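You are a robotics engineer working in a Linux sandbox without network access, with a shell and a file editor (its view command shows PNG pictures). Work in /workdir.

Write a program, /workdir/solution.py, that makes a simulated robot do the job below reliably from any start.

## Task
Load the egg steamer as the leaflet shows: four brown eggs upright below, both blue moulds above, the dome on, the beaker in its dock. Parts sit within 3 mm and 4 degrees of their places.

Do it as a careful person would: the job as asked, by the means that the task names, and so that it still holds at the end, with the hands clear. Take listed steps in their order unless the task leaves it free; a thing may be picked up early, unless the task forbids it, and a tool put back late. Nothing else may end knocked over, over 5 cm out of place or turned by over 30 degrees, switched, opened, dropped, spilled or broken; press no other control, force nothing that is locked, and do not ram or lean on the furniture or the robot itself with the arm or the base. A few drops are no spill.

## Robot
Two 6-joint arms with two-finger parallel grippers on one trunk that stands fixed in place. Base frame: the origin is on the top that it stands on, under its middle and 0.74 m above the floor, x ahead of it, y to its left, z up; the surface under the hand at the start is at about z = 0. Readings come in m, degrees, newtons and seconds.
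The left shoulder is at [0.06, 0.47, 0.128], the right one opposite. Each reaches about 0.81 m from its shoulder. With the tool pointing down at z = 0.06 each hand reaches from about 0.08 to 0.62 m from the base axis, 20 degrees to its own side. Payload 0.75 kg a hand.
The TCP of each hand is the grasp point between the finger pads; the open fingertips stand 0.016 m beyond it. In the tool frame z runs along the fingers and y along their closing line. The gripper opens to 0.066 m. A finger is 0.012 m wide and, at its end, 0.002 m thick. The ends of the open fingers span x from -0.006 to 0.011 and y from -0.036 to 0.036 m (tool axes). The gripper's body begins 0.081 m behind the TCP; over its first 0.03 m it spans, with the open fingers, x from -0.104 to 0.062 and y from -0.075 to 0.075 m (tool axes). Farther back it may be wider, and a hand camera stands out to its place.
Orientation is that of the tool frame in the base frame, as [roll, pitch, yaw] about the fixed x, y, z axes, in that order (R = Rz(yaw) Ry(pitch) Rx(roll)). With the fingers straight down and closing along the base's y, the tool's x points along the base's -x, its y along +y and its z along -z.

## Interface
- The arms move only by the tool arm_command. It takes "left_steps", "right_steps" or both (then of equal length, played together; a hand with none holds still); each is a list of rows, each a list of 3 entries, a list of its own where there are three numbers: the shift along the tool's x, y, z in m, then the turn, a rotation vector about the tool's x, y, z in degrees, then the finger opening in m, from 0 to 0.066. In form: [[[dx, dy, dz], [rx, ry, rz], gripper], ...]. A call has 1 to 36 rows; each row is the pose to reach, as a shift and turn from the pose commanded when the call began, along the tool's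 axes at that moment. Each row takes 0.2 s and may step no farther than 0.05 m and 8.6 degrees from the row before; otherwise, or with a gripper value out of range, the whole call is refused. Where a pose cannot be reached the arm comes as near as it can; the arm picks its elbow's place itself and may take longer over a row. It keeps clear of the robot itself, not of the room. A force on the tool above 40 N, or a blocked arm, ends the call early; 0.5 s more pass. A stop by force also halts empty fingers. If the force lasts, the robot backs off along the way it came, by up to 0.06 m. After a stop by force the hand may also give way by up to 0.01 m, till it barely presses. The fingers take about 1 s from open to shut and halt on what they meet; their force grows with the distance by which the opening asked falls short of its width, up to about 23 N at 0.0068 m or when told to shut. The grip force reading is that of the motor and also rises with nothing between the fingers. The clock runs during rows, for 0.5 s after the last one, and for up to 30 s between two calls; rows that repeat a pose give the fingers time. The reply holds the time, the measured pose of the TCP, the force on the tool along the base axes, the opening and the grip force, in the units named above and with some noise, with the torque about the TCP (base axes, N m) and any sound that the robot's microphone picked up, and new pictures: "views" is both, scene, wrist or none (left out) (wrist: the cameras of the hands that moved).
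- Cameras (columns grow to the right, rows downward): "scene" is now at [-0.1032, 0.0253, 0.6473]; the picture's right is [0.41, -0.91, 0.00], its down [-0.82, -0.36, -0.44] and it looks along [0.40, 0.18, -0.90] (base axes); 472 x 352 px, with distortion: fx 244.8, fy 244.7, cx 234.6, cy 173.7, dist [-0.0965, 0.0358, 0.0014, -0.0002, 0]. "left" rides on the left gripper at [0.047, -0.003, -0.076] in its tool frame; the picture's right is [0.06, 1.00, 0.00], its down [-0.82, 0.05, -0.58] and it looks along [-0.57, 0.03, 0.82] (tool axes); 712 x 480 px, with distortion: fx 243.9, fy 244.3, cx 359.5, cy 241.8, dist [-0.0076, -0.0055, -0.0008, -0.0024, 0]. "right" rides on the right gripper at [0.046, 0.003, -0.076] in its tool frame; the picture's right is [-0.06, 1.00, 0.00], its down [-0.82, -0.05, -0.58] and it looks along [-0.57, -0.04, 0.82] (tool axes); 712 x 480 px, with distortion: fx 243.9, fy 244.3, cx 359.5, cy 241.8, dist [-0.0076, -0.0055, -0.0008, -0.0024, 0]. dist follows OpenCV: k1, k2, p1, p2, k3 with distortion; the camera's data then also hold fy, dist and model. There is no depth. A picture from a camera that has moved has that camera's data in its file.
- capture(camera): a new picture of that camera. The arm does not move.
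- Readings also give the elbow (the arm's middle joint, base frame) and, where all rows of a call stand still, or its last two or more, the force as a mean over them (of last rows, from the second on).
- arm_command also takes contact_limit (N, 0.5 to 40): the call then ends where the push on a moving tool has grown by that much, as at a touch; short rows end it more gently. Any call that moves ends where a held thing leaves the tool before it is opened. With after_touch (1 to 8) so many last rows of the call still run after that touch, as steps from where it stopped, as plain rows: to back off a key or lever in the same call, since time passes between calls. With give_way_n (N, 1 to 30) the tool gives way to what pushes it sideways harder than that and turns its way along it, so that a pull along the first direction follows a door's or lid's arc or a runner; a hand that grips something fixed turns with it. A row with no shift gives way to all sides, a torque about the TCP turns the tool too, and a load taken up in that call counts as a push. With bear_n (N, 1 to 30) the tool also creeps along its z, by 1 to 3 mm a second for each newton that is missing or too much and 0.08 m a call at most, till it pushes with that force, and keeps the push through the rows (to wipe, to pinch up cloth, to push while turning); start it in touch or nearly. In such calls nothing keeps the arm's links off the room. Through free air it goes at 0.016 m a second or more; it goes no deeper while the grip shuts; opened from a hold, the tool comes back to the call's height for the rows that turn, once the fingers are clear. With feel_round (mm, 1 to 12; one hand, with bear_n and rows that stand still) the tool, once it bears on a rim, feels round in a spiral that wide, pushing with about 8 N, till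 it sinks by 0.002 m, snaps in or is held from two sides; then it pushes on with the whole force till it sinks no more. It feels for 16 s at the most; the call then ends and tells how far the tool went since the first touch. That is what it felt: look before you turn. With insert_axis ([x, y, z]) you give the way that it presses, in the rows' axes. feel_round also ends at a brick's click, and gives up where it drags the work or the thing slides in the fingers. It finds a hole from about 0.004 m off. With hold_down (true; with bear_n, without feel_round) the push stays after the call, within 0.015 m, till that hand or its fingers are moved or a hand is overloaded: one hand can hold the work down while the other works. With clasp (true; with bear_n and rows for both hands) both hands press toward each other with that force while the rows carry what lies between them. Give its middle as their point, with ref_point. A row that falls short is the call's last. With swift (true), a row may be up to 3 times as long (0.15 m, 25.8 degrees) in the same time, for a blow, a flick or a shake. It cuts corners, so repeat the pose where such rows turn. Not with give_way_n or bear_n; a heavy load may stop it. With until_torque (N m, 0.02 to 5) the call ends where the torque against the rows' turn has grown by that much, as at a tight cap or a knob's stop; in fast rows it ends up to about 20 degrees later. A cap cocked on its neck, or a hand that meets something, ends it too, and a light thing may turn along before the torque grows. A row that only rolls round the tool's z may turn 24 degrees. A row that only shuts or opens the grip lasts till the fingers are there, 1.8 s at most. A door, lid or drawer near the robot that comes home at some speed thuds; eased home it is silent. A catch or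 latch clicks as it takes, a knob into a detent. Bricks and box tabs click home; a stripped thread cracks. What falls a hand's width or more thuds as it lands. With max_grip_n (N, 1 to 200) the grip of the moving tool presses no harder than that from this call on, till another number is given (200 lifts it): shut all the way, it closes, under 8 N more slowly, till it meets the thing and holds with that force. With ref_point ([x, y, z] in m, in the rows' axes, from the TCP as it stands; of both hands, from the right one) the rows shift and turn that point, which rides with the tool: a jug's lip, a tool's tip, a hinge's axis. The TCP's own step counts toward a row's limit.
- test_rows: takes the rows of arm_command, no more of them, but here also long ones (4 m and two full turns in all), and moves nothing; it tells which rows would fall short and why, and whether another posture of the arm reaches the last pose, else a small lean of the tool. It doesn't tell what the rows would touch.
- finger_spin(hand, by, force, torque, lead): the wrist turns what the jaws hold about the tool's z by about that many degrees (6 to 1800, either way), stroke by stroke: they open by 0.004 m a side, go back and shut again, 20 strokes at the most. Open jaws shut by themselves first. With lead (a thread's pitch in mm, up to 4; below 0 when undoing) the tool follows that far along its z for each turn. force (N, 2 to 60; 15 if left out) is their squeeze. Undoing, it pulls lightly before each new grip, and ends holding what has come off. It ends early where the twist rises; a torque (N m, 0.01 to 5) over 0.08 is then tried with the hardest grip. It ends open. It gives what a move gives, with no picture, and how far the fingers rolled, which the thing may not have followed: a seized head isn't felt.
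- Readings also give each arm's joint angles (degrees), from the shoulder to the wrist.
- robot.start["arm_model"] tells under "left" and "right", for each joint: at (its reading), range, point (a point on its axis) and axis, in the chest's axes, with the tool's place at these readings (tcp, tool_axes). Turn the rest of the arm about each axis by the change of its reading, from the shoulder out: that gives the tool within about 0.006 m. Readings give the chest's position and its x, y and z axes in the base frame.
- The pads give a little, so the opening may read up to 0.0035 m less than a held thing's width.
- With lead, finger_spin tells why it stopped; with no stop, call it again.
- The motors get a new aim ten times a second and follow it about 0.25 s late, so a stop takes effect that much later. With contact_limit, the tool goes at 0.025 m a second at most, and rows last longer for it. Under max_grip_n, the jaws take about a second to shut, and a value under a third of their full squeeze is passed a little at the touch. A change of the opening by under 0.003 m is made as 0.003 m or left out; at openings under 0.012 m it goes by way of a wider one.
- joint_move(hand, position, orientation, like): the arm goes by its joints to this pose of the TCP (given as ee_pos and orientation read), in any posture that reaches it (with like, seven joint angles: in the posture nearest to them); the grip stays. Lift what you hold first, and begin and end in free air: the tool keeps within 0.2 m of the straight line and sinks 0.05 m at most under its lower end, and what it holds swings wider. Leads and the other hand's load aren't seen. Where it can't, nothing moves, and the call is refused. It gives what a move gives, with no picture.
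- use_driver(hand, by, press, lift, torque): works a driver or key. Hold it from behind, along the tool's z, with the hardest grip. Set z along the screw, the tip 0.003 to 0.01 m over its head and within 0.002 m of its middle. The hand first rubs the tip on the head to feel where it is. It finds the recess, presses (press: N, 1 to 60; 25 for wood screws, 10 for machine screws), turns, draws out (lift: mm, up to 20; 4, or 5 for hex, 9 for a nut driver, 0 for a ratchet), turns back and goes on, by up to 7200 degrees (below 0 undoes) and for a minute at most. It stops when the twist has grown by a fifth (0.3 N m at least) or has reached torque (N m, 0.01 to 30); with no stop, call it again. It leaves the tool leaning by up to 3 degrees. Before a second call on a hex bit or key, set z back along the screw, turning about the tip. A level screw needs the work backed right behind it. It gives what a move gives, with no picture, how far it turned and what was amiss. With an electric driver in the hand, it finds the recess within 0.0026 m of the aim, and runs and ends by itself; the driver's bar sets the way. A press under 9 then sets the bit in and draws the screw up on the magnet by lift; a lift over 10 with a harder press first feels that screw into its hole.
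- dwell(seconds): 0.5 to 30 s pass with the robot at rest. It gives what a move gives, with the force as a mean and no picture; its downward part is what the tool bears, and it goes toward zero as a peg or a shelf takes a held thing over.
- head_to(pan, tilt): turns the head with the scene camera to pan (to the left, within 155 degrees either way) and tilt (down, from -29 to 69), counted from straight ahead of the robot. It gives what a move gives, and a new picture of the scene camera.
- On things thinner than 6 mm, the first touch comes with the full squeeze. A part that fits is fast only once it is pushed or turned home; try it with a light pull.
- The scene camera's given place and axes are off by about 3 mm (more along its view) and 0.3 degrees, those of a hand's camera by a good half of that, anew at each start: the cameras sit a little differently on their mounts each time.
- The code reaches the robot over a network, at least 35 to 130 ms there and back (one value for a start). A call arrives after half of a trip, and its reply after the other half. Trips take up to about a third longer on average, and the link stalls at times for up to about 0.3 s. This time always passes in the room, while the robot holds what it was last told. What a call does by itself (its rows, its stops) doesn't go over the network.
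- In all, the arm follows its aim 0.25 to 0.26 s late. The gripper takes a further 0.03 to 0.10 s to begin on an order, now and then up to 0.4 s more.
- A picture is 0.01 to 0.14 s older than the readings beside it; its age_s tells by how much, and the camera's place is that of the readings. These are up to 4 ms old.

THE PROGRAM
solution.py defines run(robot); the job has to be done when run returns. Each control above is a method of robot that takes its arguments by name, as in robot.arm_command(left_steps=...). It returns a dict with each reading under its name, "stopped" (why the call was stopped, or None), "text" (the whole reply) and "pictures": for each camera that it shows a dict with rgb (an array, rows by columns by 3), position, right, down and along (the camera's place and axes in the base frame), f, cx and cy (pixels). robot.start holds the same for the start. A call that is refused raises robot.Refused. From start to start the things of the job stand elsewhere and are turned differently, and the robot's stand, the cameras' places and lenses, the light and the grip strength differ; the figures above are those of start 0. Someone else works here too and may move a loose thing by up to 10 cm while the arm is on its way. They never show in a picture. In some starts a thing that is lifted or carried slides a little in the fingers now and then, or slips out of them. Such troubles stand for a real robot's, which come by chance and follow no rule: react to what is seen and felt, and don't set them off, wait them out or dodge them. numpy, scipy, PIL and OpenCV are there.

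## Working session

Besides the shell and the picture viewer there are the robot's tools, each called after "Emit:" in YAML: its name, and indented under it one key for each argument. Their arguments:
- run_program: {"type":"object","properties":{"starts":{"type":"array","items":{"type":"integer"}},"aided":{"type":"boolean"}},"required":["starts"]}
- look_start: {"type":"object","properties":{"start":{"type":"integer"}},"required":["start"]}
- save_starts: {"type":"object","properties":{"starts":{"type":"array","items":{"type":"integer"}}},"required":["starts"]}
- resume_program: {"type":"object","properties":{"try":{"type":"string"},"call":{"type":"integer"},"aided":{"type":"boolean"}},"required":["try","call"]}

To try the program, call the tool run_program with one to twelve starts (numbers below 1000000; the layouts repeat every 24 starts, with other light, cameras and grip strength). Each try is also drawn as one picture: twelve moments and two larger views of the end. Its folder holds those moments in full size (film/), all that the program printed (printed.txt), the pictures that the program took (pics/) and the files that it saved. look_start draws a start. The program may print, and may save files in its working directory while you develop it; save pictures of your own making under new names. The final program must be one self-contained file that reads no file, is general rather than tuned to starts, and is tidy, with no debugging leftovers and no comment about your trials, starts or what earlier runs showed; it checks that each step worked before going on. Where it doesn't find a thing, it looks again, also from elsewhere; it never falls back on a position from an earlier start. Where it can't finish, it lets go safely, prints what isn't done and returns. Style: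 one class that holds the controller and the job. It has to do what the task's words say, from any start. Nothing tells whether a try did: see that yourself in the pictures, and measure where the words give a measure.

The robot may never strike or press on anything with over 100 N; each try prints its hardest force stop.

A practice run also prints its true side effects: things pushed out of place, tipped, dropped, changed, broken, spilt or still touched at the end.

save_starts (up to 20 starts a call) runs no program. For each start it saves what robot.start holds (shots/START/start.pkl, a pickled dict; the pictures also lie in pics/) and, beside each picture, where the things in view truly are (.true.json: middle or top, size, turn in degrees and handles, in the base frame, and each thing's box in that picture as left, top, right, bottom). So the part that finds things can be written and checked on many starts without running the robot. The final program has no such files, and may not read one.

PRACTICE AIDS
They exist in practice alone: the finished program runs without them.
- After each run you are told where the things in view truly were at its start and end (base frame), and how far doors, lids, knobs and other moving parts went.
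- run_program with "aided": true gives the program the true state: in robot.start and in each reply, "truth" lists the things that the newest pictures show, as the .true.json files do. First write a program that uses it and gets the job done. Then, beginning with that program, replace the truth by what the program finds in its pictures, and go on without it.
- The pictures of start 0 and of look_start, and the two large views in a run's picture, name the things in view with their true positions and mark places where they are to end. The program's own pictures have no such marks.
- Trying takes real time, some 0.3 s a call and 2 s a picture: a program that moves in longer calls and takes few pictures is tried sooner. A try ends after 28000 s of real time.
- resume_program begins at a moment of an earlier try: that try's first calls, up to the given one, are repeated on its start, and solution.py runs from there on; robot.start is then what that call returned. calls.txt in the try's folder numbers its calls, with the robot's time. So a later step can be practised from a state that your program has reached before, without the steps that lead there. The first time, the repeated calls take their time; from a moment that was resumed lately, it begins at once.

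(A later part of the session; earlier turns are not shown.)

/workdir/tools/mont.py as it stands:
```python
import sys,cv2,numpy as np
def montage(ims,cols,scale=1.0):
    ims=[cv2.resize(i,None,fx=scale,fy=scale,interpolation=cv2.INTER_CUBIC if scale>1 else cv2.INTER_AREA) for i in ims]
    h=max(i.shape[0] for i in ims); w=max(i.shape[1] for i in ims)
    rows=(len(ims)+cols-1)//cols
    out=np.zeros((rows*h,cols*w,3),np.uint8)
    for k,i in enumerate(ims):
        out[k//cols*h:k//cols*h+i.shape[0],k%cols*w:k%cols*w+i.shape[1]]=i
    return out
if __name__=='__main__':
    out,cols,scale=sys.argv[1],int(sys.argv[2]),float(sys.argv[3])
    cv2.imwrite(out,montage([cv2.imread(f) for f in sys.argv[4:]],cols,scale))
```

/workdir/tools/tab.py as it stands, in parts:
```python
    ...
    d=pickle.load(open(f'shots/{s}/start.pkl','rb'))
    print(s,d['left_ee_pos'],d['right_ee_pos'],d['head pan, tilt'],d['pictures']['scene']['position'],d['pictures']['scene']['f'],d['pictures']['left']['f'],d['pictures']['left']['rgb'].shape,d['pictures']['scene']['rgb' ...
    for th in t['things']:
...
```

```bash
cd /workdir; cat > tools/geo.py <<'E'
"""dev: bundle adjustment of part shapes from wrist pictures"""
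import numpy as np, cv2, pickle
from scipy.spatial.transform import Rotation as Rot
from scipy.optimize import least_squares
np.set_printoptions(precision=2,suppress=True,linewidth=170)
def camT(p):
    T=np.eye(4);R=np.array([p['right'],p['down'],p['along']]).T;u,_,v=np.linalg.svd(R);T[:3,:3]=u@v;T[:3,3]=p['position'];return T
def proj(p,X):
    z=np.maximum(X[...,2],1e-3);x=X[...,0]/z;y=X[...,1]/z;k1,k2,p1,p2,k3=p['dist'];r=np.minimum(x*x+y*y,4);g=1+r*(k1+r*(k2+r*k3))
    return np.stack([p['f']*(x*g+2*p1*x*y+p2*(r+2*x*x))+p['cx'],p['fy']*(y*g+p1*(r+2*y*y)+2*p2*x*y)+p['cy']],-1)
def ap(T,X): return X@T[:3,:3].T+T[:3,3]
def se(v):
    T=np.eye(4);T[:3,:3]=Rot.from_rotvec(v[3:]).as_matrix();T[:3,3]=v[:3];return T
def place(x,y,z,yaw): return se(np.array([x,y,z,0,0,np.radians(yaw)]))
def ring(a,b,r,z,cx=0,cy=0,ns=14,nc=6):
    P=[];N=[]
    for k,(sx,sy) in enumerate(((1,1),(-1,1),(-1,-1),(1,-1))):
        t=(k+(np.arange(nc)+.5)/nc)*np.pi/2;n=np.c_[np.cos(t),np.sin(t)]
        c=np.array([sx*(a-r),sy*(b-r)]);P.append(c+r*n);N.append(n)
        if ns:
            c2=np.array([(-1,1),(-1,-1),(1,-1),(1,1)][k])*[a-r,b-r];n=np.array([np.cos((k+1)*np.pi/2),np.sin((k+1)*np.pi/2)])
            f=(np.arange(ns)+.5)[:,None]/ns;P.append(c+(c2-c)*f+r*n);N.append(np.tile(n,(ns,1)))
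    P=np.vstack(P)+[cx,cy];N=np.vstack(N)
    return np.c_[P,np.full(len(P),z)]*1e-3,np.c_[N,np.zeros(len(N))]
def circ(r,z,cx=0,cy=0,n=10): return ring(r,r,r,z,cx,cy,0,n)
def rect(p,T,z,half=110,s=4):
    g=(np.arange(2*half*s)/s-half)*1e-3;X,Y=np.meshgrid(g,-g)
    uv=proj(p,ap(np.linalg.inv(T),np.stack([X,Y,0*X+z*1e-3],-1))).astype(np.float32)
    return cv2.remap(p['rgb'][:,:,::-1].copy(),uv[...,0],uv[...,1],cv2.INTER_CUBIC)
def grid(im,half=110,s=4):
    for m in range(-half,half+1,10):
        k=(m+half)*s
        for a,b in (((k,0),(k,12)),((0,k),(12,k)),((k,half*s-4),(k,half*s+4)),((half*s-4,k),(half*s+4,k))): cv2.line(im,a,b,(0,0,255),1)
        if m%20==0:
            cv2.putText(im,str(m),(k-10,26),0,.4,(0,0,255));cv2.putText(im,str(-m),(14,k+4),0,.4,(0,0,255))
    return im
def fingermask(p):
    g=p['rgb'].max(2);m=np.zeros(g.shape,np.uint8)
    cv2.fillPoly(m,[np.array([[440,186],[712,250],[712,480],[520,480],[432,215]]),np.array([[282,178],[286,208],[180,480],[0,480],[0,230]])],1)
    return cv2.dilate(m,np.ones((9,9),np.uint8))>0
def profiles(p,uv,n,reach):
    if 'blur' not in p: p['blur']=cv2.GaussianBlur(p['rgb'].astype(np.float32),(0,0),0.6)
    s=np.arange(-reach-1,reach+1.01,0.5);t=np.c_[-n[:,1],n[:,0]];A=0
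    for o in (-1.5,0,1.5):
        q=(uv[:,None]+n[:,None]*s[None,:,None]+o*t[:,None]).astype(np.float32)
        A=A+cv2.remap(p['blur'],q[...,0],q[...,1],cv2.INTER_CUBIC,borderMode=cv2.BORDER_REPLICATE)/3
    G=A[:,2:]-A[:,:-2]
    return s[1:-1],G
def normals(p,Tco,P,N):
    Tn=np.cross([0,0,1.],N)
    uv=proj(p,ap(Tco,P));t=proj(p,ap(Tco,P+Tn*1e-4))-uv;t/=np.linalg.norm(t,axis=1,keepdims=True)+1e-12
    return uv,np.c_[t[:,1],-t[:,0]]*-1
def draw(p,Tco,curves,scale=3,box=None,found=None):
    im=cv2.resize(p['rgb'][:,:,::-1],None,fx=scale,fy=scale,interpolation=cv2.INTER_CUBIC)
    for P in curves:
        for u in proj(p,ap(Tco,P)): cv2.circle(im,tuple(np.round(((u+.5)*scale-.5)*8).astype(int)),8,(0,0,255),-1,cv2.LINE_AA,3)
    if box is None:
        u=proj(p,ap(Tco,np.vstack(curves)));lo=np.maximum(u.min(0)-10,0);hi=u.max(0)+10;box=(*lo,*hi)
    x0,y0,x1,y1=(np.array(box)*scale).astype(int)
    return im[y0:y1,x0:x1]
def coarse(p,Tco,P,N,sign,rng=28):
    f=cv2.GaussianBlur(np.log(p['rgb'].astype(np.float32)+20),(0,0),1.3);gx=cv2.Sobel(f,-1,1,0)/8;gy=cv2.Sobel(f,-1,0,1)/8
    fm=fingermask(p);gx[fm]=0;gy[fm]=0;best=(-1e9,)
    c=ap(Tco,P.mean(0));d=c/np.linalg.norm(c)
    for roll in np.radians(np.arange(-6,7,2)):
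      for dz in (-.008,0,.008):
        T=se(np.r_[d*dz,d*roll])@Tco;uv,n=normals(p,T,P,N)
        o=np.arange(-rng,rng+1,1);S=np.zeros((len(o),len(o)))
        for (u,v),(a,b),sg in zip(np.round(uv).astype(int),n,sign):
            ix=np.clip(u+o,0,f.shape[1]-1);iy=np.clip(v+o,0,f.shape[0]-1);g=gx[np.ix_(iy,ix)]*a+gy[np.ix_(iy,ix)]*b
            g=np.linalg.norm(g,axis=2)*(np.sign(g.sum(2))*sg>=0)
            S+=np.minimum(g,0.08)
        k=np.unravel_index(S.argmax(),S.shape)
        if S[k]>best[0]: best=(S[k],T,o[k[1]],o[k[0]])
    _,T,du,dv=best;c=ap(T,P.mean(0));c2=c+np.array([du,dv,0])*c[2]/p['f']
    ax=np.cross(c,c2)/np.linalg.norm(c)/np.linalg.norm(c2)
    return se(np.r_[0,0,0,ax])@T
def bundle(pics,Ts,model,par,free,reaches=(5,4,3,2,2,1.5,1.5),verbose=True):
    """model(par,cam)-> list of (name,P,N,sign,visible)"""
    par=dict(par);Ts=list(Ts)
    for reach in reaches:
        obs=[]
        for p,T in zip(pics,Ts):
            cam=np.linalg.inv(T)[:3,3]*1e3;cs=model(par,cam)
            P=np.vstack([c[1] for c in cs]);N=np.vstack([c[2] for c in cs]);sg=np.concatenate([np.full(len(c[1]),c[3]) for c in cs]);vis=np.concatenate([np.broadcast_to(c[4],len(c[1])) for c in cs])
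            nm=np.concatenate([[c[0]]*len(c[1]) for c in cs])
            uv,n=normals(p,T,P,N);s,G=profiles(p,uv,n,reach)
            g=np.linalg.norm(G,axis=2)*(np.sign(G.sum(2))*sg[:,None]>=0)
            pk=(g[:,1:-1]>=g[:,2:])&(g[:,1:-1]>g[:,:-2]);sc=np.sqrt(g[:,1:-1])*pk*np.exp(-.5*(s[1:-1]/reach)**2*2);k=sc.argmax(1)+1;i=np.arange(len(k))
            d=s[k]+.25*(g[i,k-1]-g[i,k+1])/(g[i,k-1]+g[i,k+1]-2*g[i,k]-1e-9)
            H,W=p['rgb'].shape[:2];ok=vis&(sc.max(1)>0)&(g[i,k]>2.5)&(uv[:,0]>4)&(uv[:,1]>4)&(uv[:,0]<W-5)&(uv[:,1]<H-5)
            ok&=~fingermask(p)[np.clip(uv[:,1].astype(int),0,H-1),np.clip(uv[:,0].astype(int),0,W-1)]
            obs.append((ok,(uv+n*d[:,None])[ok],n[ok],cam,nm[ok]))
        def res(x,split=False):
            q={**par,**{k:par[k]+x[i] for i,k in enumerate(free)}};out=[]
            for j,(p,T,(ok,uv,n,cam,_)) in enumerate(zip(pics,Ts,obs)):
                P=np.vstack([c[1] for c in model(q,cam)])[ok];v=x[len(free)+6*j:][:6]*1e-3
                out.append(((proj(p,ap(T@se(v*[1,1,1,10,10,10]),P))-uv)*n).sum(1))
            return out if split else np.concatenate(out+[x[:len(free)]*.3,x[len(free):]*.1])
        r=least_squares(res,np.zeros(len(free)+6*len(pics)),loss='cauchy',f_scale=reach/5,max_nfev=6);x=r.x;out=res(x,True)
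        par.update({k:par[k]+x[i] for i,k in enumerate(free)})
        Ts=[T@se(x[len(free)+6*j:][:6]*1e-3*[1,1,1,10,10,10]) for j,T in enumerate(Ts)]
    if verbose:
        print({k:round(float(par[k]),2) for k in free})
        e=np.concatenate(out);nm=np.concatenate([o[4] for o in obs])
        print({str(k):(int((nm==k).sum()),round(float(np.median(abs(e[nm==k]))),2)) for k in np.unique(nm)})
    return Ts,par
def sd(P,a,b,r,cx=0,cy=0):
    q=np.abs(P[:,:2]-[cx,cy])-[a-r,b-r];return np.linalg.norm(np.maximum(q,0),axis=1)+np.minimum(q.max(1),0)-r
def at(P,cam,z):
    P=P*1e3;return P+(cam-P)*((z-P[:,2])/(cam[2]-P[:,2]))[:,None]
def facing(P,N,cam):
    d=cam-P*1e3;return (d*N).sum(1)/np.linalg.norm(d,axis=1)
E
cat > tools/g1.py <<'E'
import sys;sys.path.insert(0,'tools')
from geo import *
from mont import montage
L=pickle.load(open('runs/005_start0/log.pkl','rb'))
W={'base':place(0.367,0.244,0,-92)@place(-0.023,0,0,0),'tier':place(.419,.047,0,-86),'pan':place(.265,.435,0,-90),'rack':place(.506,.58,0,-165),'dome':place(.266,.608,0,87)}
I={'base':[1,2,3,4,5],'tier':[6,7,8,9],'pan':[19,20,21,22],'rack':[24,25,26,27],'dome':[29,30,31,32]}
O={'base':(79,73,26,60,0),'tier':(71,65,20,66,0),'pan':(62.5,56.5,13,19,0),'rack':(71,65,20,3,0),'dome':(67,61,17,42,0)}
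ims=[];S={}
for k in W:
    a,b,r,z,sg=O[k];pics=[L[i][1]['pictures']['left'] for i in I[k]]
    def model(q,cam):
        P,N=ring(a,b,q['r'],z);return [('o',P,N,sg,True)]
    P,N=ring(a,b,r,z)
    Ts=[coarse(p,np.linalg.inv(camT(p))@W[k],P,N,np.zeros(len(P))) for p in pics]
    Ts,par=bundle(pics,Ts,model,{'r':r},['r'])
    S[k]=Ts
    ims.append(grid(rect(pics[0],np.linalg.inv(Ts[0]),z,90),90))
pickle.dump((W,I,S),open('v/g1.pkl','wb'))
cv2.imwrite('v/a.png',montage(ims,3))
E
time python3 tools/g1.py
```

```text
{'r': 27.14}
{'o': (291, 0.14)}
{'r': 23.43}
{'o': (263, 0.17)}
{'r': 14.25}
{'o': (250, 0.3)}
{'r': 25.55}
{'o': (278, 0.08)}
{'r': 21.96}
{'o': (271, 0.12)}
real	0m14.878s
user	0m16.085s
sys	0m0.402s
```

View /workdir/v/a.png

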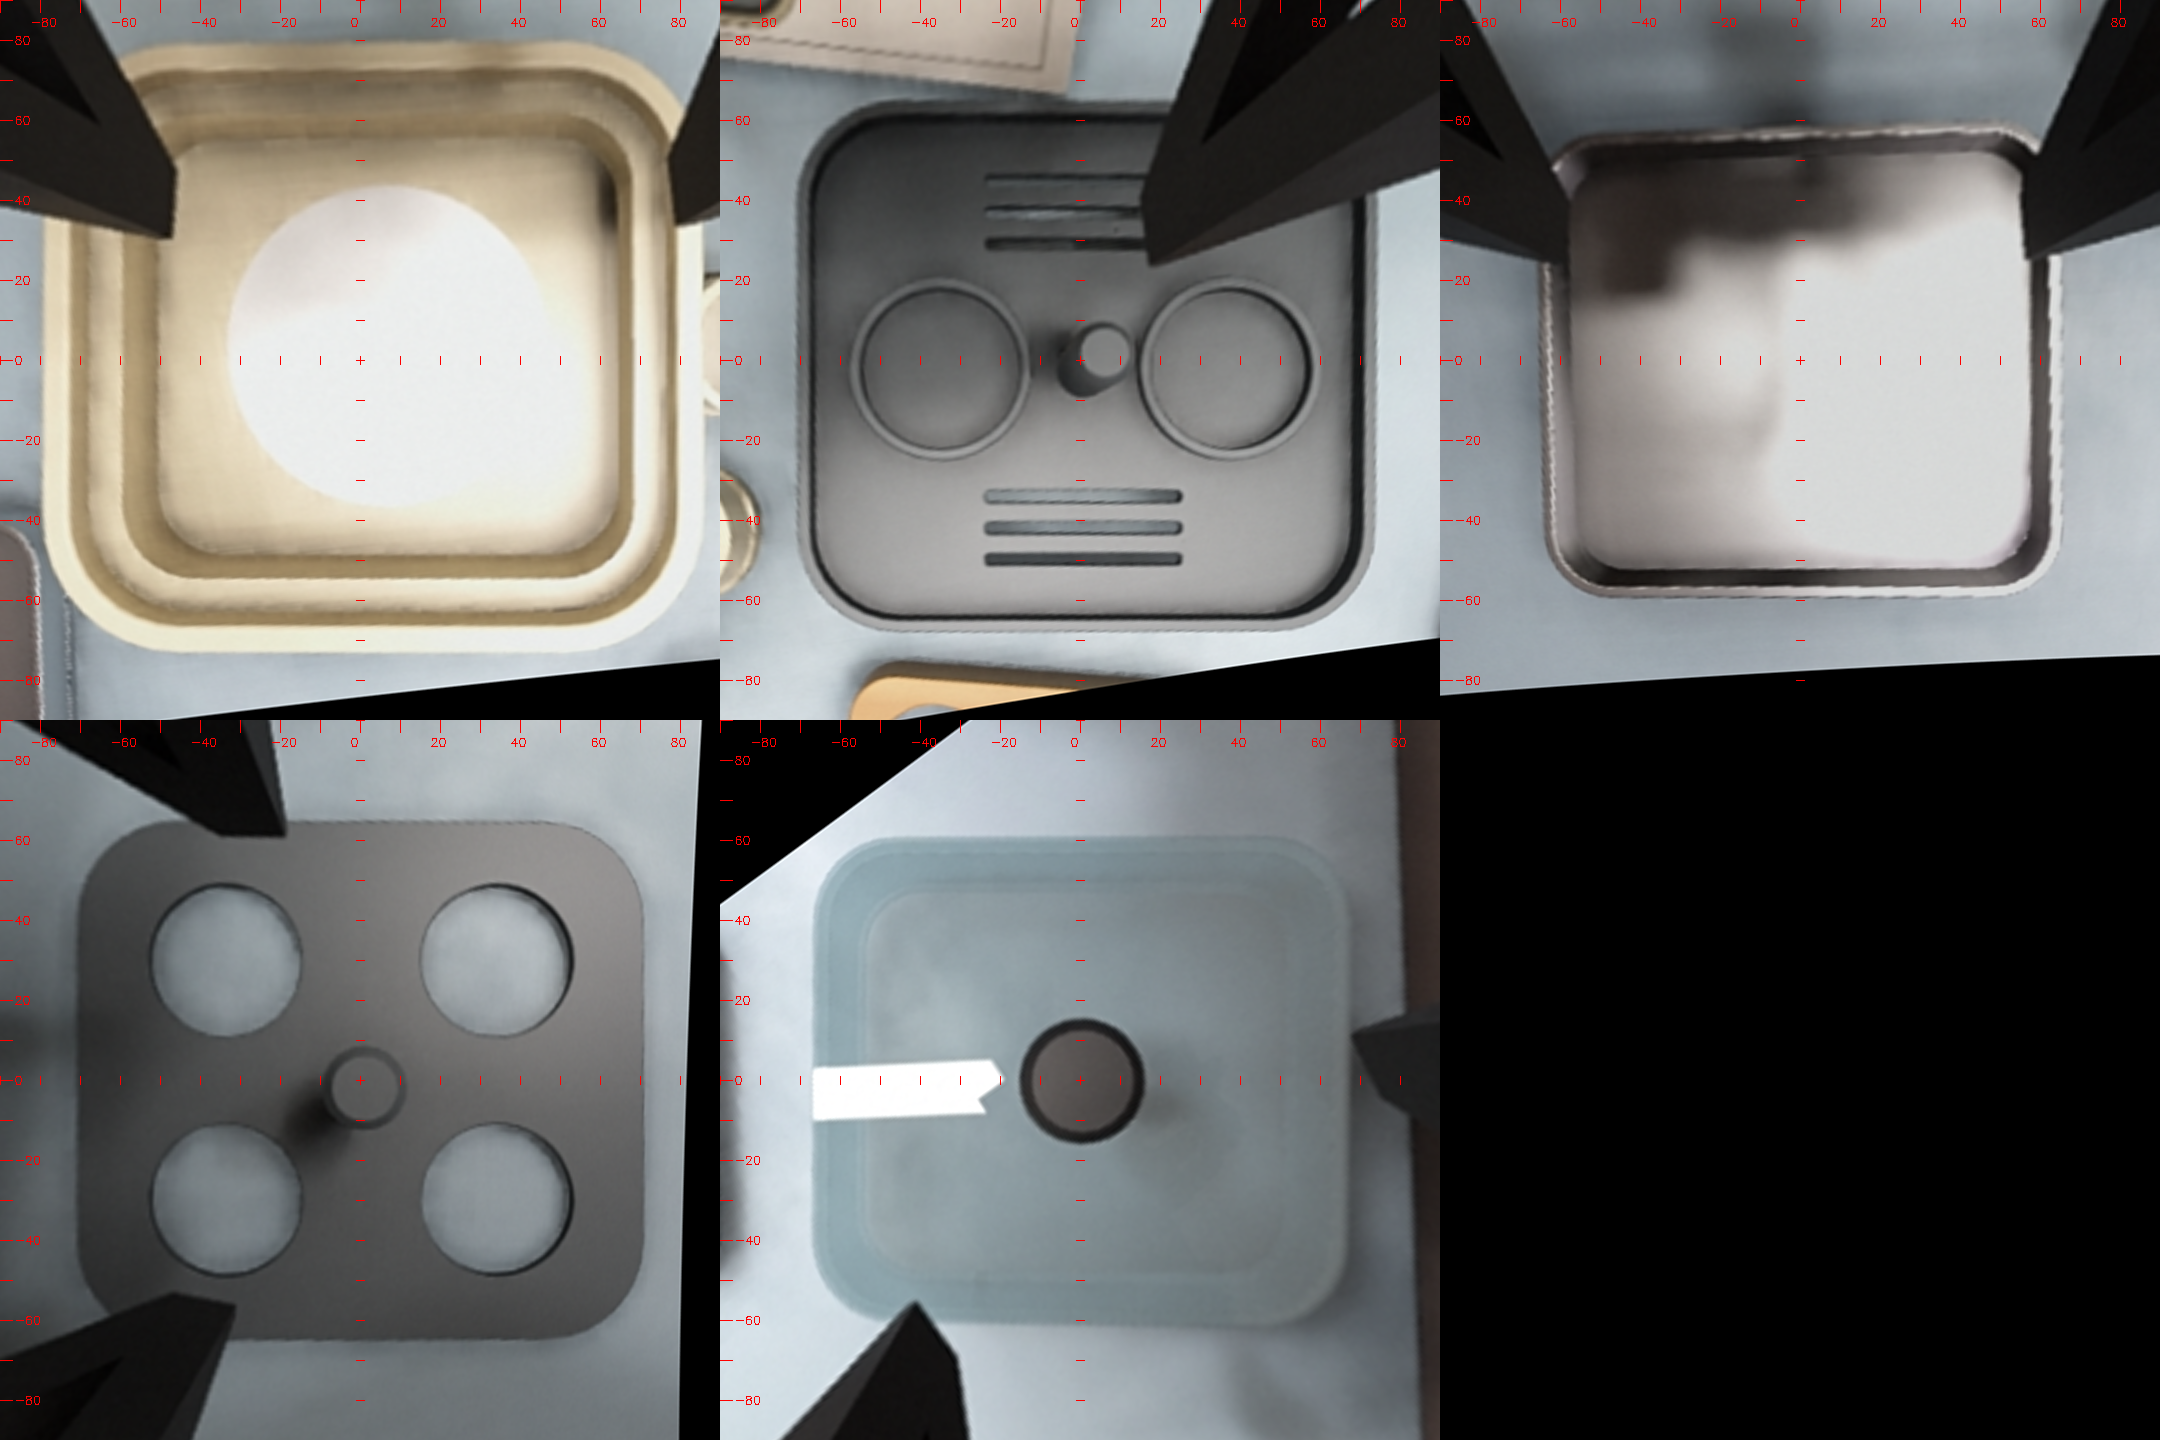

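```bash
cd /workdir; cat > tools/g2.py <<'E'
import sys;sys.path.insert(0,'tools')
from geo import *
from mont import montage
L=pickle.load(open('runs/005_start0/log.pkl','rb'))
W,I,S=pickle.load(open('v/g1.pkl','rb'))
def base(q,cam):
    o=[]
    P,N=ring(79,73,q['r0'],q['z0']);f=facing(P,N,cam);o.append(('outer',P,N,0,f<0.0))
    P,N=ring(q['a1'],q['b1'],q['r1'],q['z1']);o.append(('inner',P,N,1,True))
    P,N=ring(q['a2'],q['b2'],q['r2'],q['z2']);o.append(('well',P,N,1,sd(at(P,cam,61),q['a1'],q['b1'],q['r1'])<-1))
    P,N=ring(q['a1b'],q['b1b'],q['r1b'],q['z2']);o.append(('ledge',P,N,-1,sd(at(P,cam,61),q['a1'],q['b1'],q['r1'])<-2))
    P,N=ring(q['a3'],q['b3'],q['r3'],q['z3']);o.append(('floor',P,N,-1,(sd(at(P,cam,61),q['a1'],q['b1'],q['r1'])<-1)&(sd(at(P,cam,q['z2']),q['a2'],q['b2'],q['r2'])<-2)))
    P,N=circ(q['rh'],q['z3']);o.append(('plate',P,N,0,(sd(at(P,cam,61),q['a1'],q['b1'],q['r1'])<-1)&(sd(at(P,cam,q['z2']),q['a2'],q['b2'],q['r2'])<-1)))
    for n,k,s in (('dock_o','rdo',-1),('dock_i','rdi',1)):
        P,N=circ(q[k],q['zd'],q['xd']);o.append((n,P,N,s,(sd(at(P,cam,61),79,73,30)>1)&(sd(at(P,cam,45),79,73,30)>1)))
    return o
def sym(cs): return cs
k='base';pics=[L[i][1]['pictures']['left'] for i in I[k]]
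q=dict(r0=32,z0=60,a1=72.5,b1=66.5,r1=26,z1=61,a2=64,b2=58,r2=18,z2=52,a1b=72.5,b1b=66.5,r1b=26,a3=64,b3=58,r3=18,z3=32,rh=45,rdo=22,rdi=18,zd=25,xd=102)
def m0(q,cam):
    c=base(q,cam);return [c[0],c[1]]
Ts=[]
for p in pics:
    T=np.linalg.inv(camT(p))@W[k];cs=m0(q,np.linalg.inv(T)[:3,3]*1e3)
    Ts.append(coarse(p,T,np.vstack([c[1] for c in cs]),np.vstack([c[2] for c in cs]),np.concatenate([np.full(len(c[1]),c[3]) for c in cs])))
Ts,q=bundle(pics,Ts,m0,q,['r0','a1','b1','r1'],reaches=(3,3,2,2,1.5))
pickle.dump((Ts,q),open('v/base0.pkl','wb'))
ims=[]
for z in (61,): 
    for j in (0,1): ims.append(grid(rect(pics[j],np.linalg.inv(np.linalg.inv(Ts[j])) if 0 else np.linalg.inv(Ts[j]),z,130,3),130,3))
cv2.imwrite('v/a.png',montage(ims,2))
for T in Ts: print(np.linalg.inv(T)[:3,3]*1e3)
E
time python3 tools/g2.py
```

```text
{'r0': 33.06, 'a1': 72.28, 'b1': 66.4, 'r1': 26.61}
{'inner': (227, 0.19), 'outer': (244, 0.21)}
[ 23.59  -0.02 243.17]
[  32.75 -126.27  198.75]
[-61.84 -40.38 232.49]
[-50.24  33.62 234.76]
[ 83.17 -52.93 223.77]
real	0m10.611s
user	0m13.182s
sys	0m0.160s
```

View /workdir/v/a.png

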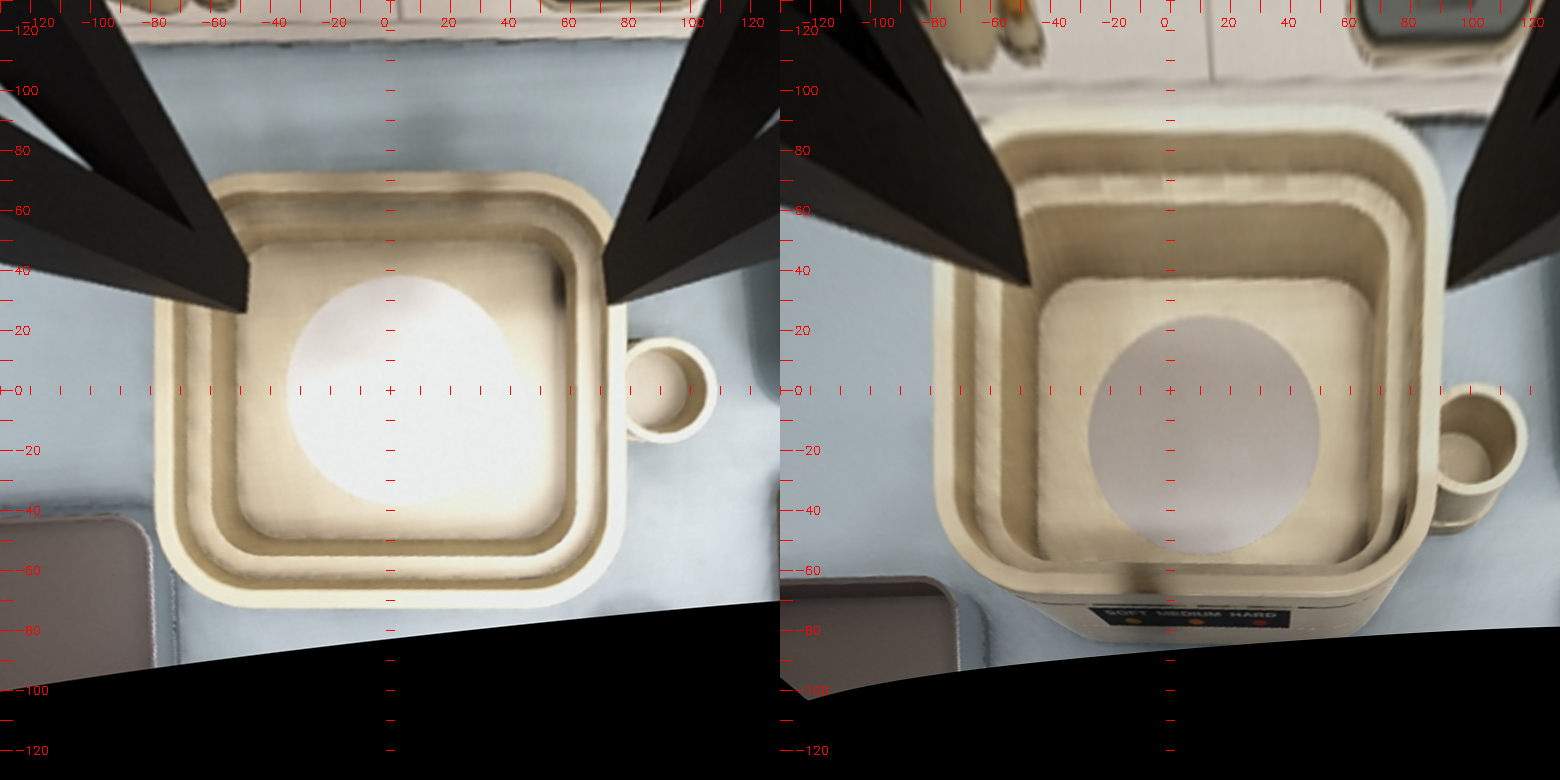

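```bash
cd /workdir; cat > tools/g2.py <<'E'
import sys;sys.path.insert(0,'tools')
from geo import *
from mont import montage
L=pickle.load(open('runs/005_start0/log.pkl','rb'))
W,I,S=pickle.load(open('v/g1.pkl','rb'))
def base(q,cam):
    o=[]
    P,N=ring(79,73,q['r0'],q['z0']);f=facing(P,N,cam);o.append(('outer',P,N,0,f<0.0))
    P,N=ring(q['a1'],q['b1'],q['r1'],q['z1']);o.append(('inner',P,N,1,facing(P,N,cam)<0))
    P,N=ring(q['a2'],q['b2'],q['r2'],q['z2']);o.append(('well',P,N,1,(facing(P,N,cam)<0)&(sd(at(P,cam,61),q['a1'],q['b1'],q['r1'])<-1)))
    P,N=ring(q['a1b'],q['b1b'],q['r1b'],q['z2']);o.append(('ledge',P,N,-1,sd(at(P,cam,61),q['a1'],q['b1'],q['r1'])<-2))
    P,N=ring(q['a3'],q['b3'],q['r3'],q['z3']);o.append(('floor',P,N,-1,(sd(at(P,cam,61),q['a1'],q['b1'],q['r1'])<-1)&(sd(at(P,cam,q['z2']),q['a2'],q['b2'],q['r2'])<-2)))
    P,N=circ(q['rh'],q['z3']);o.append(('plate',P,N,0,(sd(at(P,cam,61),q['a1'],q['b1'],q['r1'])<-1)&(sd(at(P,cam,q['z2']),q['a2'],q['b2'],q['r2'])<-1)))
    for n,k,s in (('dock_o','rdo',-1),('dock_i','rdi',1)):
        P,N=circ(q[k],q['zd'],q['xd']);o.append((n,P,N,s,(sd(at(P,cam,61),79,73,30)>1)&(sd(at(P,cam,45),79,73,30)>1)))
    return o
def tier(q,cam):
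    o=[]
    P,N=ring(71,65,q['r0'],q['z0']);f=facing(P,N,cam);o.append(('outer',P,N,1,f<0.0))
    P,N=ring(q['a1'],q['b1'],q['r1'],q['z0']);o.append(('inner',P,N,1,facing(P,N,cam)<-.15))
    P,N=ring(q['a1b'],q['b1b'],q['r1b'],q['z1']);o.append(('foot',P,N,-1,facing(P,N,cam)<-.3))
    for s in (-1,1):
        P,N=circ(q['ri'],q['zr'],s*q['xr']);o.append(('ring_i',P,N,1,facing(P,N,cam)<-.15))
        P,N=circ(q['ro'],q['zr'],s*q['xr']);o.append(('ring_o',P,N,-1,facing(P,N,cam)>.15))
        P,N=circ(q['rob'],q['z1'],s*q['xr']);o.append(('ring_ob',P,N,1,facing(P,N,cam)>.4))
        for j in (-1,0,1):
            P,N=ring(q['sa'],q['sb'],q['sb'],q['z1'],0,s*(q['sy']+j*q['sp']),ns=8,nc=1);o.append(('slot',P,N,1,(facing(P,N,cam)<-.1)&(abs(N[:,1])>.99)))
    P,N=circ(q['rp'],89);o.append(('peg',P,N,-1,facing(P,N,cam)>0.0))
    return o
def rack(q,cam):
    o=[]
    P,N=ring(q['a'],65,q['r0'],3);f=facing(P,N,cam);o.append(('outer',P,N,1,f<0.0))
    P,N=ring(q['a'],65,q['r0'],q['zb']);f=facing(P,N,cam);o.append(('outerb',P,N,1,f>0.1))
    for s in (-1,1):
      for t in (-1,1):
        P,N=circ(q['rh'],3,s*q['xh'],t*q['yh']);o.append(('hole',P,N,-1,facing(P,N,cam)>0))
        P,N=circ(q['rh'],q['zb'],s*q['xh'],t*q['yh']);o.append(('holeb',P,N,-1,facing(P,N,cam)<0))
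    return o
def pan(q,cam):
    o=[]
    P,N=ring(62.5,56.5,q['r0'],19);f=facing(P,N,cam);o.append(('outer',P,N,0,f<0.0))
    P,N=ring(q['a1'],q['b1'],q['r1'],19);o.append(('inner',P,N,1,facing(P,N,cam)<0))
    P,N=ring(q['a2'],q['b2'],q['r2'],q['z2']);o.append(('floor',P,N,-1,facing(P,N,cam)<-.2))
    return o
def dome(q,cam):
    o=[]
    P,N=ring(67,61,q['r0'],q['z0']);f=facing(P,N,cam);o.append(('outer',P,N,0,f<0.0))
    P,N=ring(q['a1'],q['b1'],q['r1'],0);o.append(('foot',P,N,0,facing(P,N,cam)<-.2))
    P,N=circ(q['rk'],q['zk']);o.append(('knob',P,N,1,facing(P,N,cam)<0))
    P,N=circ(q['rk'],q['zk2']);o.append(('knob2',P,N,1,facing(P,N,cam)>0))
    return o
Q={'base':(base,dict(r0=33,z0=60,a1=72.3,b1=66.4,r1=26.6,z1=61,a2=63.5,b2=57.5,r2=18,z2=52,a1b=72.3,b1b=66.3,r1b=26,a3=63,b3=57.5,r3=18,z3=31.5,rh=44,rdo=20.7,rdi=17,zd=25,xd=104.3),'z1'),
 'tier':(tier,dict(r0=25,z0=66,a1=68,b1=62,r1=22,z1=62,a1b=68,b1b=62,r1b=22,ri=20,ro=22.4,rob=22.4,zr=65,xr=36,sa=25,sb=1.7,sy=41,sp=8,rp=5),'z0'),
 'rack':(rack,dict(a=71,r0=25.5,zb=0,rh=19,xh=34,yh=30),''),
 'pan':(pan,dict(r0=17,a1=60,b1=54,r1=14.5,a2=60,b2=54,r2=14,z2=2),''),
 'dome':(dome,dict(r0=22,z0=42,a1=65,b1=59,r1=20,rk=13,zk=65,zk2=52),'z0')}
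if __name__=='__main__':
  for k in sys.argv[1:]:
    m,q,fix=Q[k];pics=[L[i][1]['pictures']['left'] for i in I[k]]
    Ts=[]
    for p in pics:
        T=np.linalg.inv(camT(p))@W[k];cs=m(q,np.linalg.inv(T)[:3,3]*1e3)
        v=np.concatenate([np.broadcast_to(c[4],len(c[1])) for c in cs])
        Ts.append(coarse(p,T,np.vstack([c[1] for c in cs])[v],np.vstack([c[2] for c in cs])[v],np.concatenate([np.full(len(c[1]),c[3]) for c in cs])[v]))
    Ts,_=bundle(pics,Ts,m,q,[],reaches=(4,3,2),verbose=False)
    Ts,q=bundle(pics,Ts,m,q,[n for n in q if n!=fix],reaches=(3,2,2,1.5,1.5))
    pickle.dump((Ts,q),open(f'v/{k}0.pkl','wb'))
    ims=[]
    for p,T in zip(pics,Ts):
        C=W[k]@np.linalg.inv(T);C0=camT(p)
        print('  cam true-read mm',(C[:3,3]-C0[:3,3])*1e3,'deg',Rot.from_matrix(C[:3,:3]@C0[:3,:3].T).as_rotvec(degrees=True))
        cs=m(q,np.linalg.inv(T)[:3,3]*1e3);ims.append(draw(p,T,[c[1][np.broadcast_to(c[4],len(c[1]))] for c in cs],2))
    cv2.imwrite(f'v/{k}.png',montage(ims[:3],3))
E
(python3 tools/g2.py base rack > v/o1.txt 2>&1 &  python3 tools/g2.py tier pan dome > v/o2.txt 2>&1; wait); cat v/o1.txt v/o2.txt; python3 tools/mont.py v/a.png 1 1 v/base.png v/tier.png v/pan.png v/dome.png
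```

```text
{'r0': 33.12, 'z0': 61.74, 'a1': 73.11, 'b1': 66.98, 'r1': 27.02, 'a2': 64.66, 'b2': 58.62, 'r2': 18.64, 'z2': 51.26, 'a1b': 73.11, 'b1b': 67.14, 'r1b': 27.38, 'a3': 64.63, 'b3': 58.61, 'r3': 18.8, 'z3': 29.31, 'rh': 45.26, 'rdo': 20.92, 'rdi': 17.01, 'zd': 28.73, 'xd': 103.58}
{'dock_i': (126, 0.08), 'dock_o': (121, 0.1), 'floor': (261, 0.09), 'inner': (281, 0.11), 'ledge': (209, 0.13), 'outer': (265, 0.13), 'plate': (191, 0.15), 'well': (288, 0.11)}
  cam true-read mm [ 0.72 -0.58  3.26] deg [ 1.3   0.06 -0.48]
  cam true-read mm [-0.05  0.13  1.16] deg [ 1.58 -0.49 -0.02]
  cam true-read mm [0.66 1.69 2.71] deg [ 1.02  0.22 -0.48]
  cam true-read mm [1.35 2.26 2.58] deg [ 0.66  0.05 -0.31]
  cam true-read mm [ 1.37 -1.57  1.44] deg [ 1.71  0.15 -0.18]
{'a': 70.93, 'r0': 25.24, 'zb': 0.07, 'rh': 18.8, 'xh': 33.99, 'yh': 30.01}
{'hole': (260, 0.1), 'holeb': (343, 0.11), 'outer': (200, 0.08), 'outerb': (55, 0.1)}
  cam true-read mm [ 0.92 -2.08  1.48] deg [ 0.51  0.75 -0.72]
  cam true-read mm [-0.02 -1.79  0.02] deg [ 0.6   0.84 -0.88]
  cam true-read mm [ 0.68 -1.94  0.27] deg [ 1.18  0.68 -0.39]
  cam true-read mm [ 1.08 -2.02 -0.72] deg [-0.32 -0.03 -1.33]
{'r0': 25.44, 'a1': 68.06, 'b1': 62.0, 'r1': 22.41, 'z1': 59.15, 'a1b': 68.34, 'b1b': 62.43, 'r1b': 23.02, 'ri': 20.12, 'ro': 22.32, 'rob': 21.96, 'zr': 63.77, 'xr': 36.01, 'sa': 25.08, 'sb': 1.74, 'sy': 39.92, 'sp': 7.99, 'rp': 5.02}
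{'foot': (157, 0.09), 'inner': (208, 0.09), 'outer': (216, 0.11), 'peg': (70, 0.23), 'ring_i': (145, 0.06), 'ring_o': (94, 0.07), 'ring_ob': (42, 0.1), 'slot': (160, 0.13)}
  cam true-read mm [-1.65  0.8   0.9 ] deg [ 1.1  -0.49 -0.4 ]
  cam true-read mm [0.63 0.07 2.1 ] deg [ 1.62 -0.3  -0.22]
  cam true-read mm [2.07 0.69 2.69] deg [ 1.37 -0.2  -0.82]
  cam true-read mm [ 0.75 -1.15  2.01] deg [ 1.71 -0.21 -0.27]
{'r0': 17.34, 'a1': 59.92, 'b1': 53.7, 'r1': 14.32, 'a2': 59.54, 'b2': 53.28, 'r2': 13.75, 'z2': 4.89}
{'floor': (184, 0.18), 'inner': (189, 0.18), 'outer': (223, 0.3)}
  cam true-read mm [1.94 2.79 7.45] deg [ 0.39  0.33 -0.56]
  cam true-read mm [4.79 4.78 7.58] deg [ 0.27  2.61 -0.98]
  cam true-read mm [ 3.39 -0.88  1.21] deg [ 1.71  0.58 -0.2 ]
  cam true-read mm [ 7.65 -1.81  6.17] deg [ 0.09  3.78 -0.4 ]
{'r0': 21.16, 'a1': 63.72, 'b1': 57.41, 'r1': 17.57, 'rk': 13.9, 'zk': 62.55, 'zk2': 50.68}
{'foot': (123, 0.16), 'knob': (105, 0.07), 'knob2': (51, 0.06), 'outer': (217, 0.14)}
  cam true-read mm [ 1.17 -1.11  1.92] deg [ 0.01  0.78 -0.52]
  cam true-read mm [-0.66 -2.33  0.47] deg [ 0.19  0.73 -0.39]
  cam true-read mm [ 1.68 -2.82 -0.6 ] deg [ 1.14  1.03 -0.14]
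  cam true-read mm [ 2.9  -2.56 -0.89] deg [ 1.1   1.17 -0.27]
```

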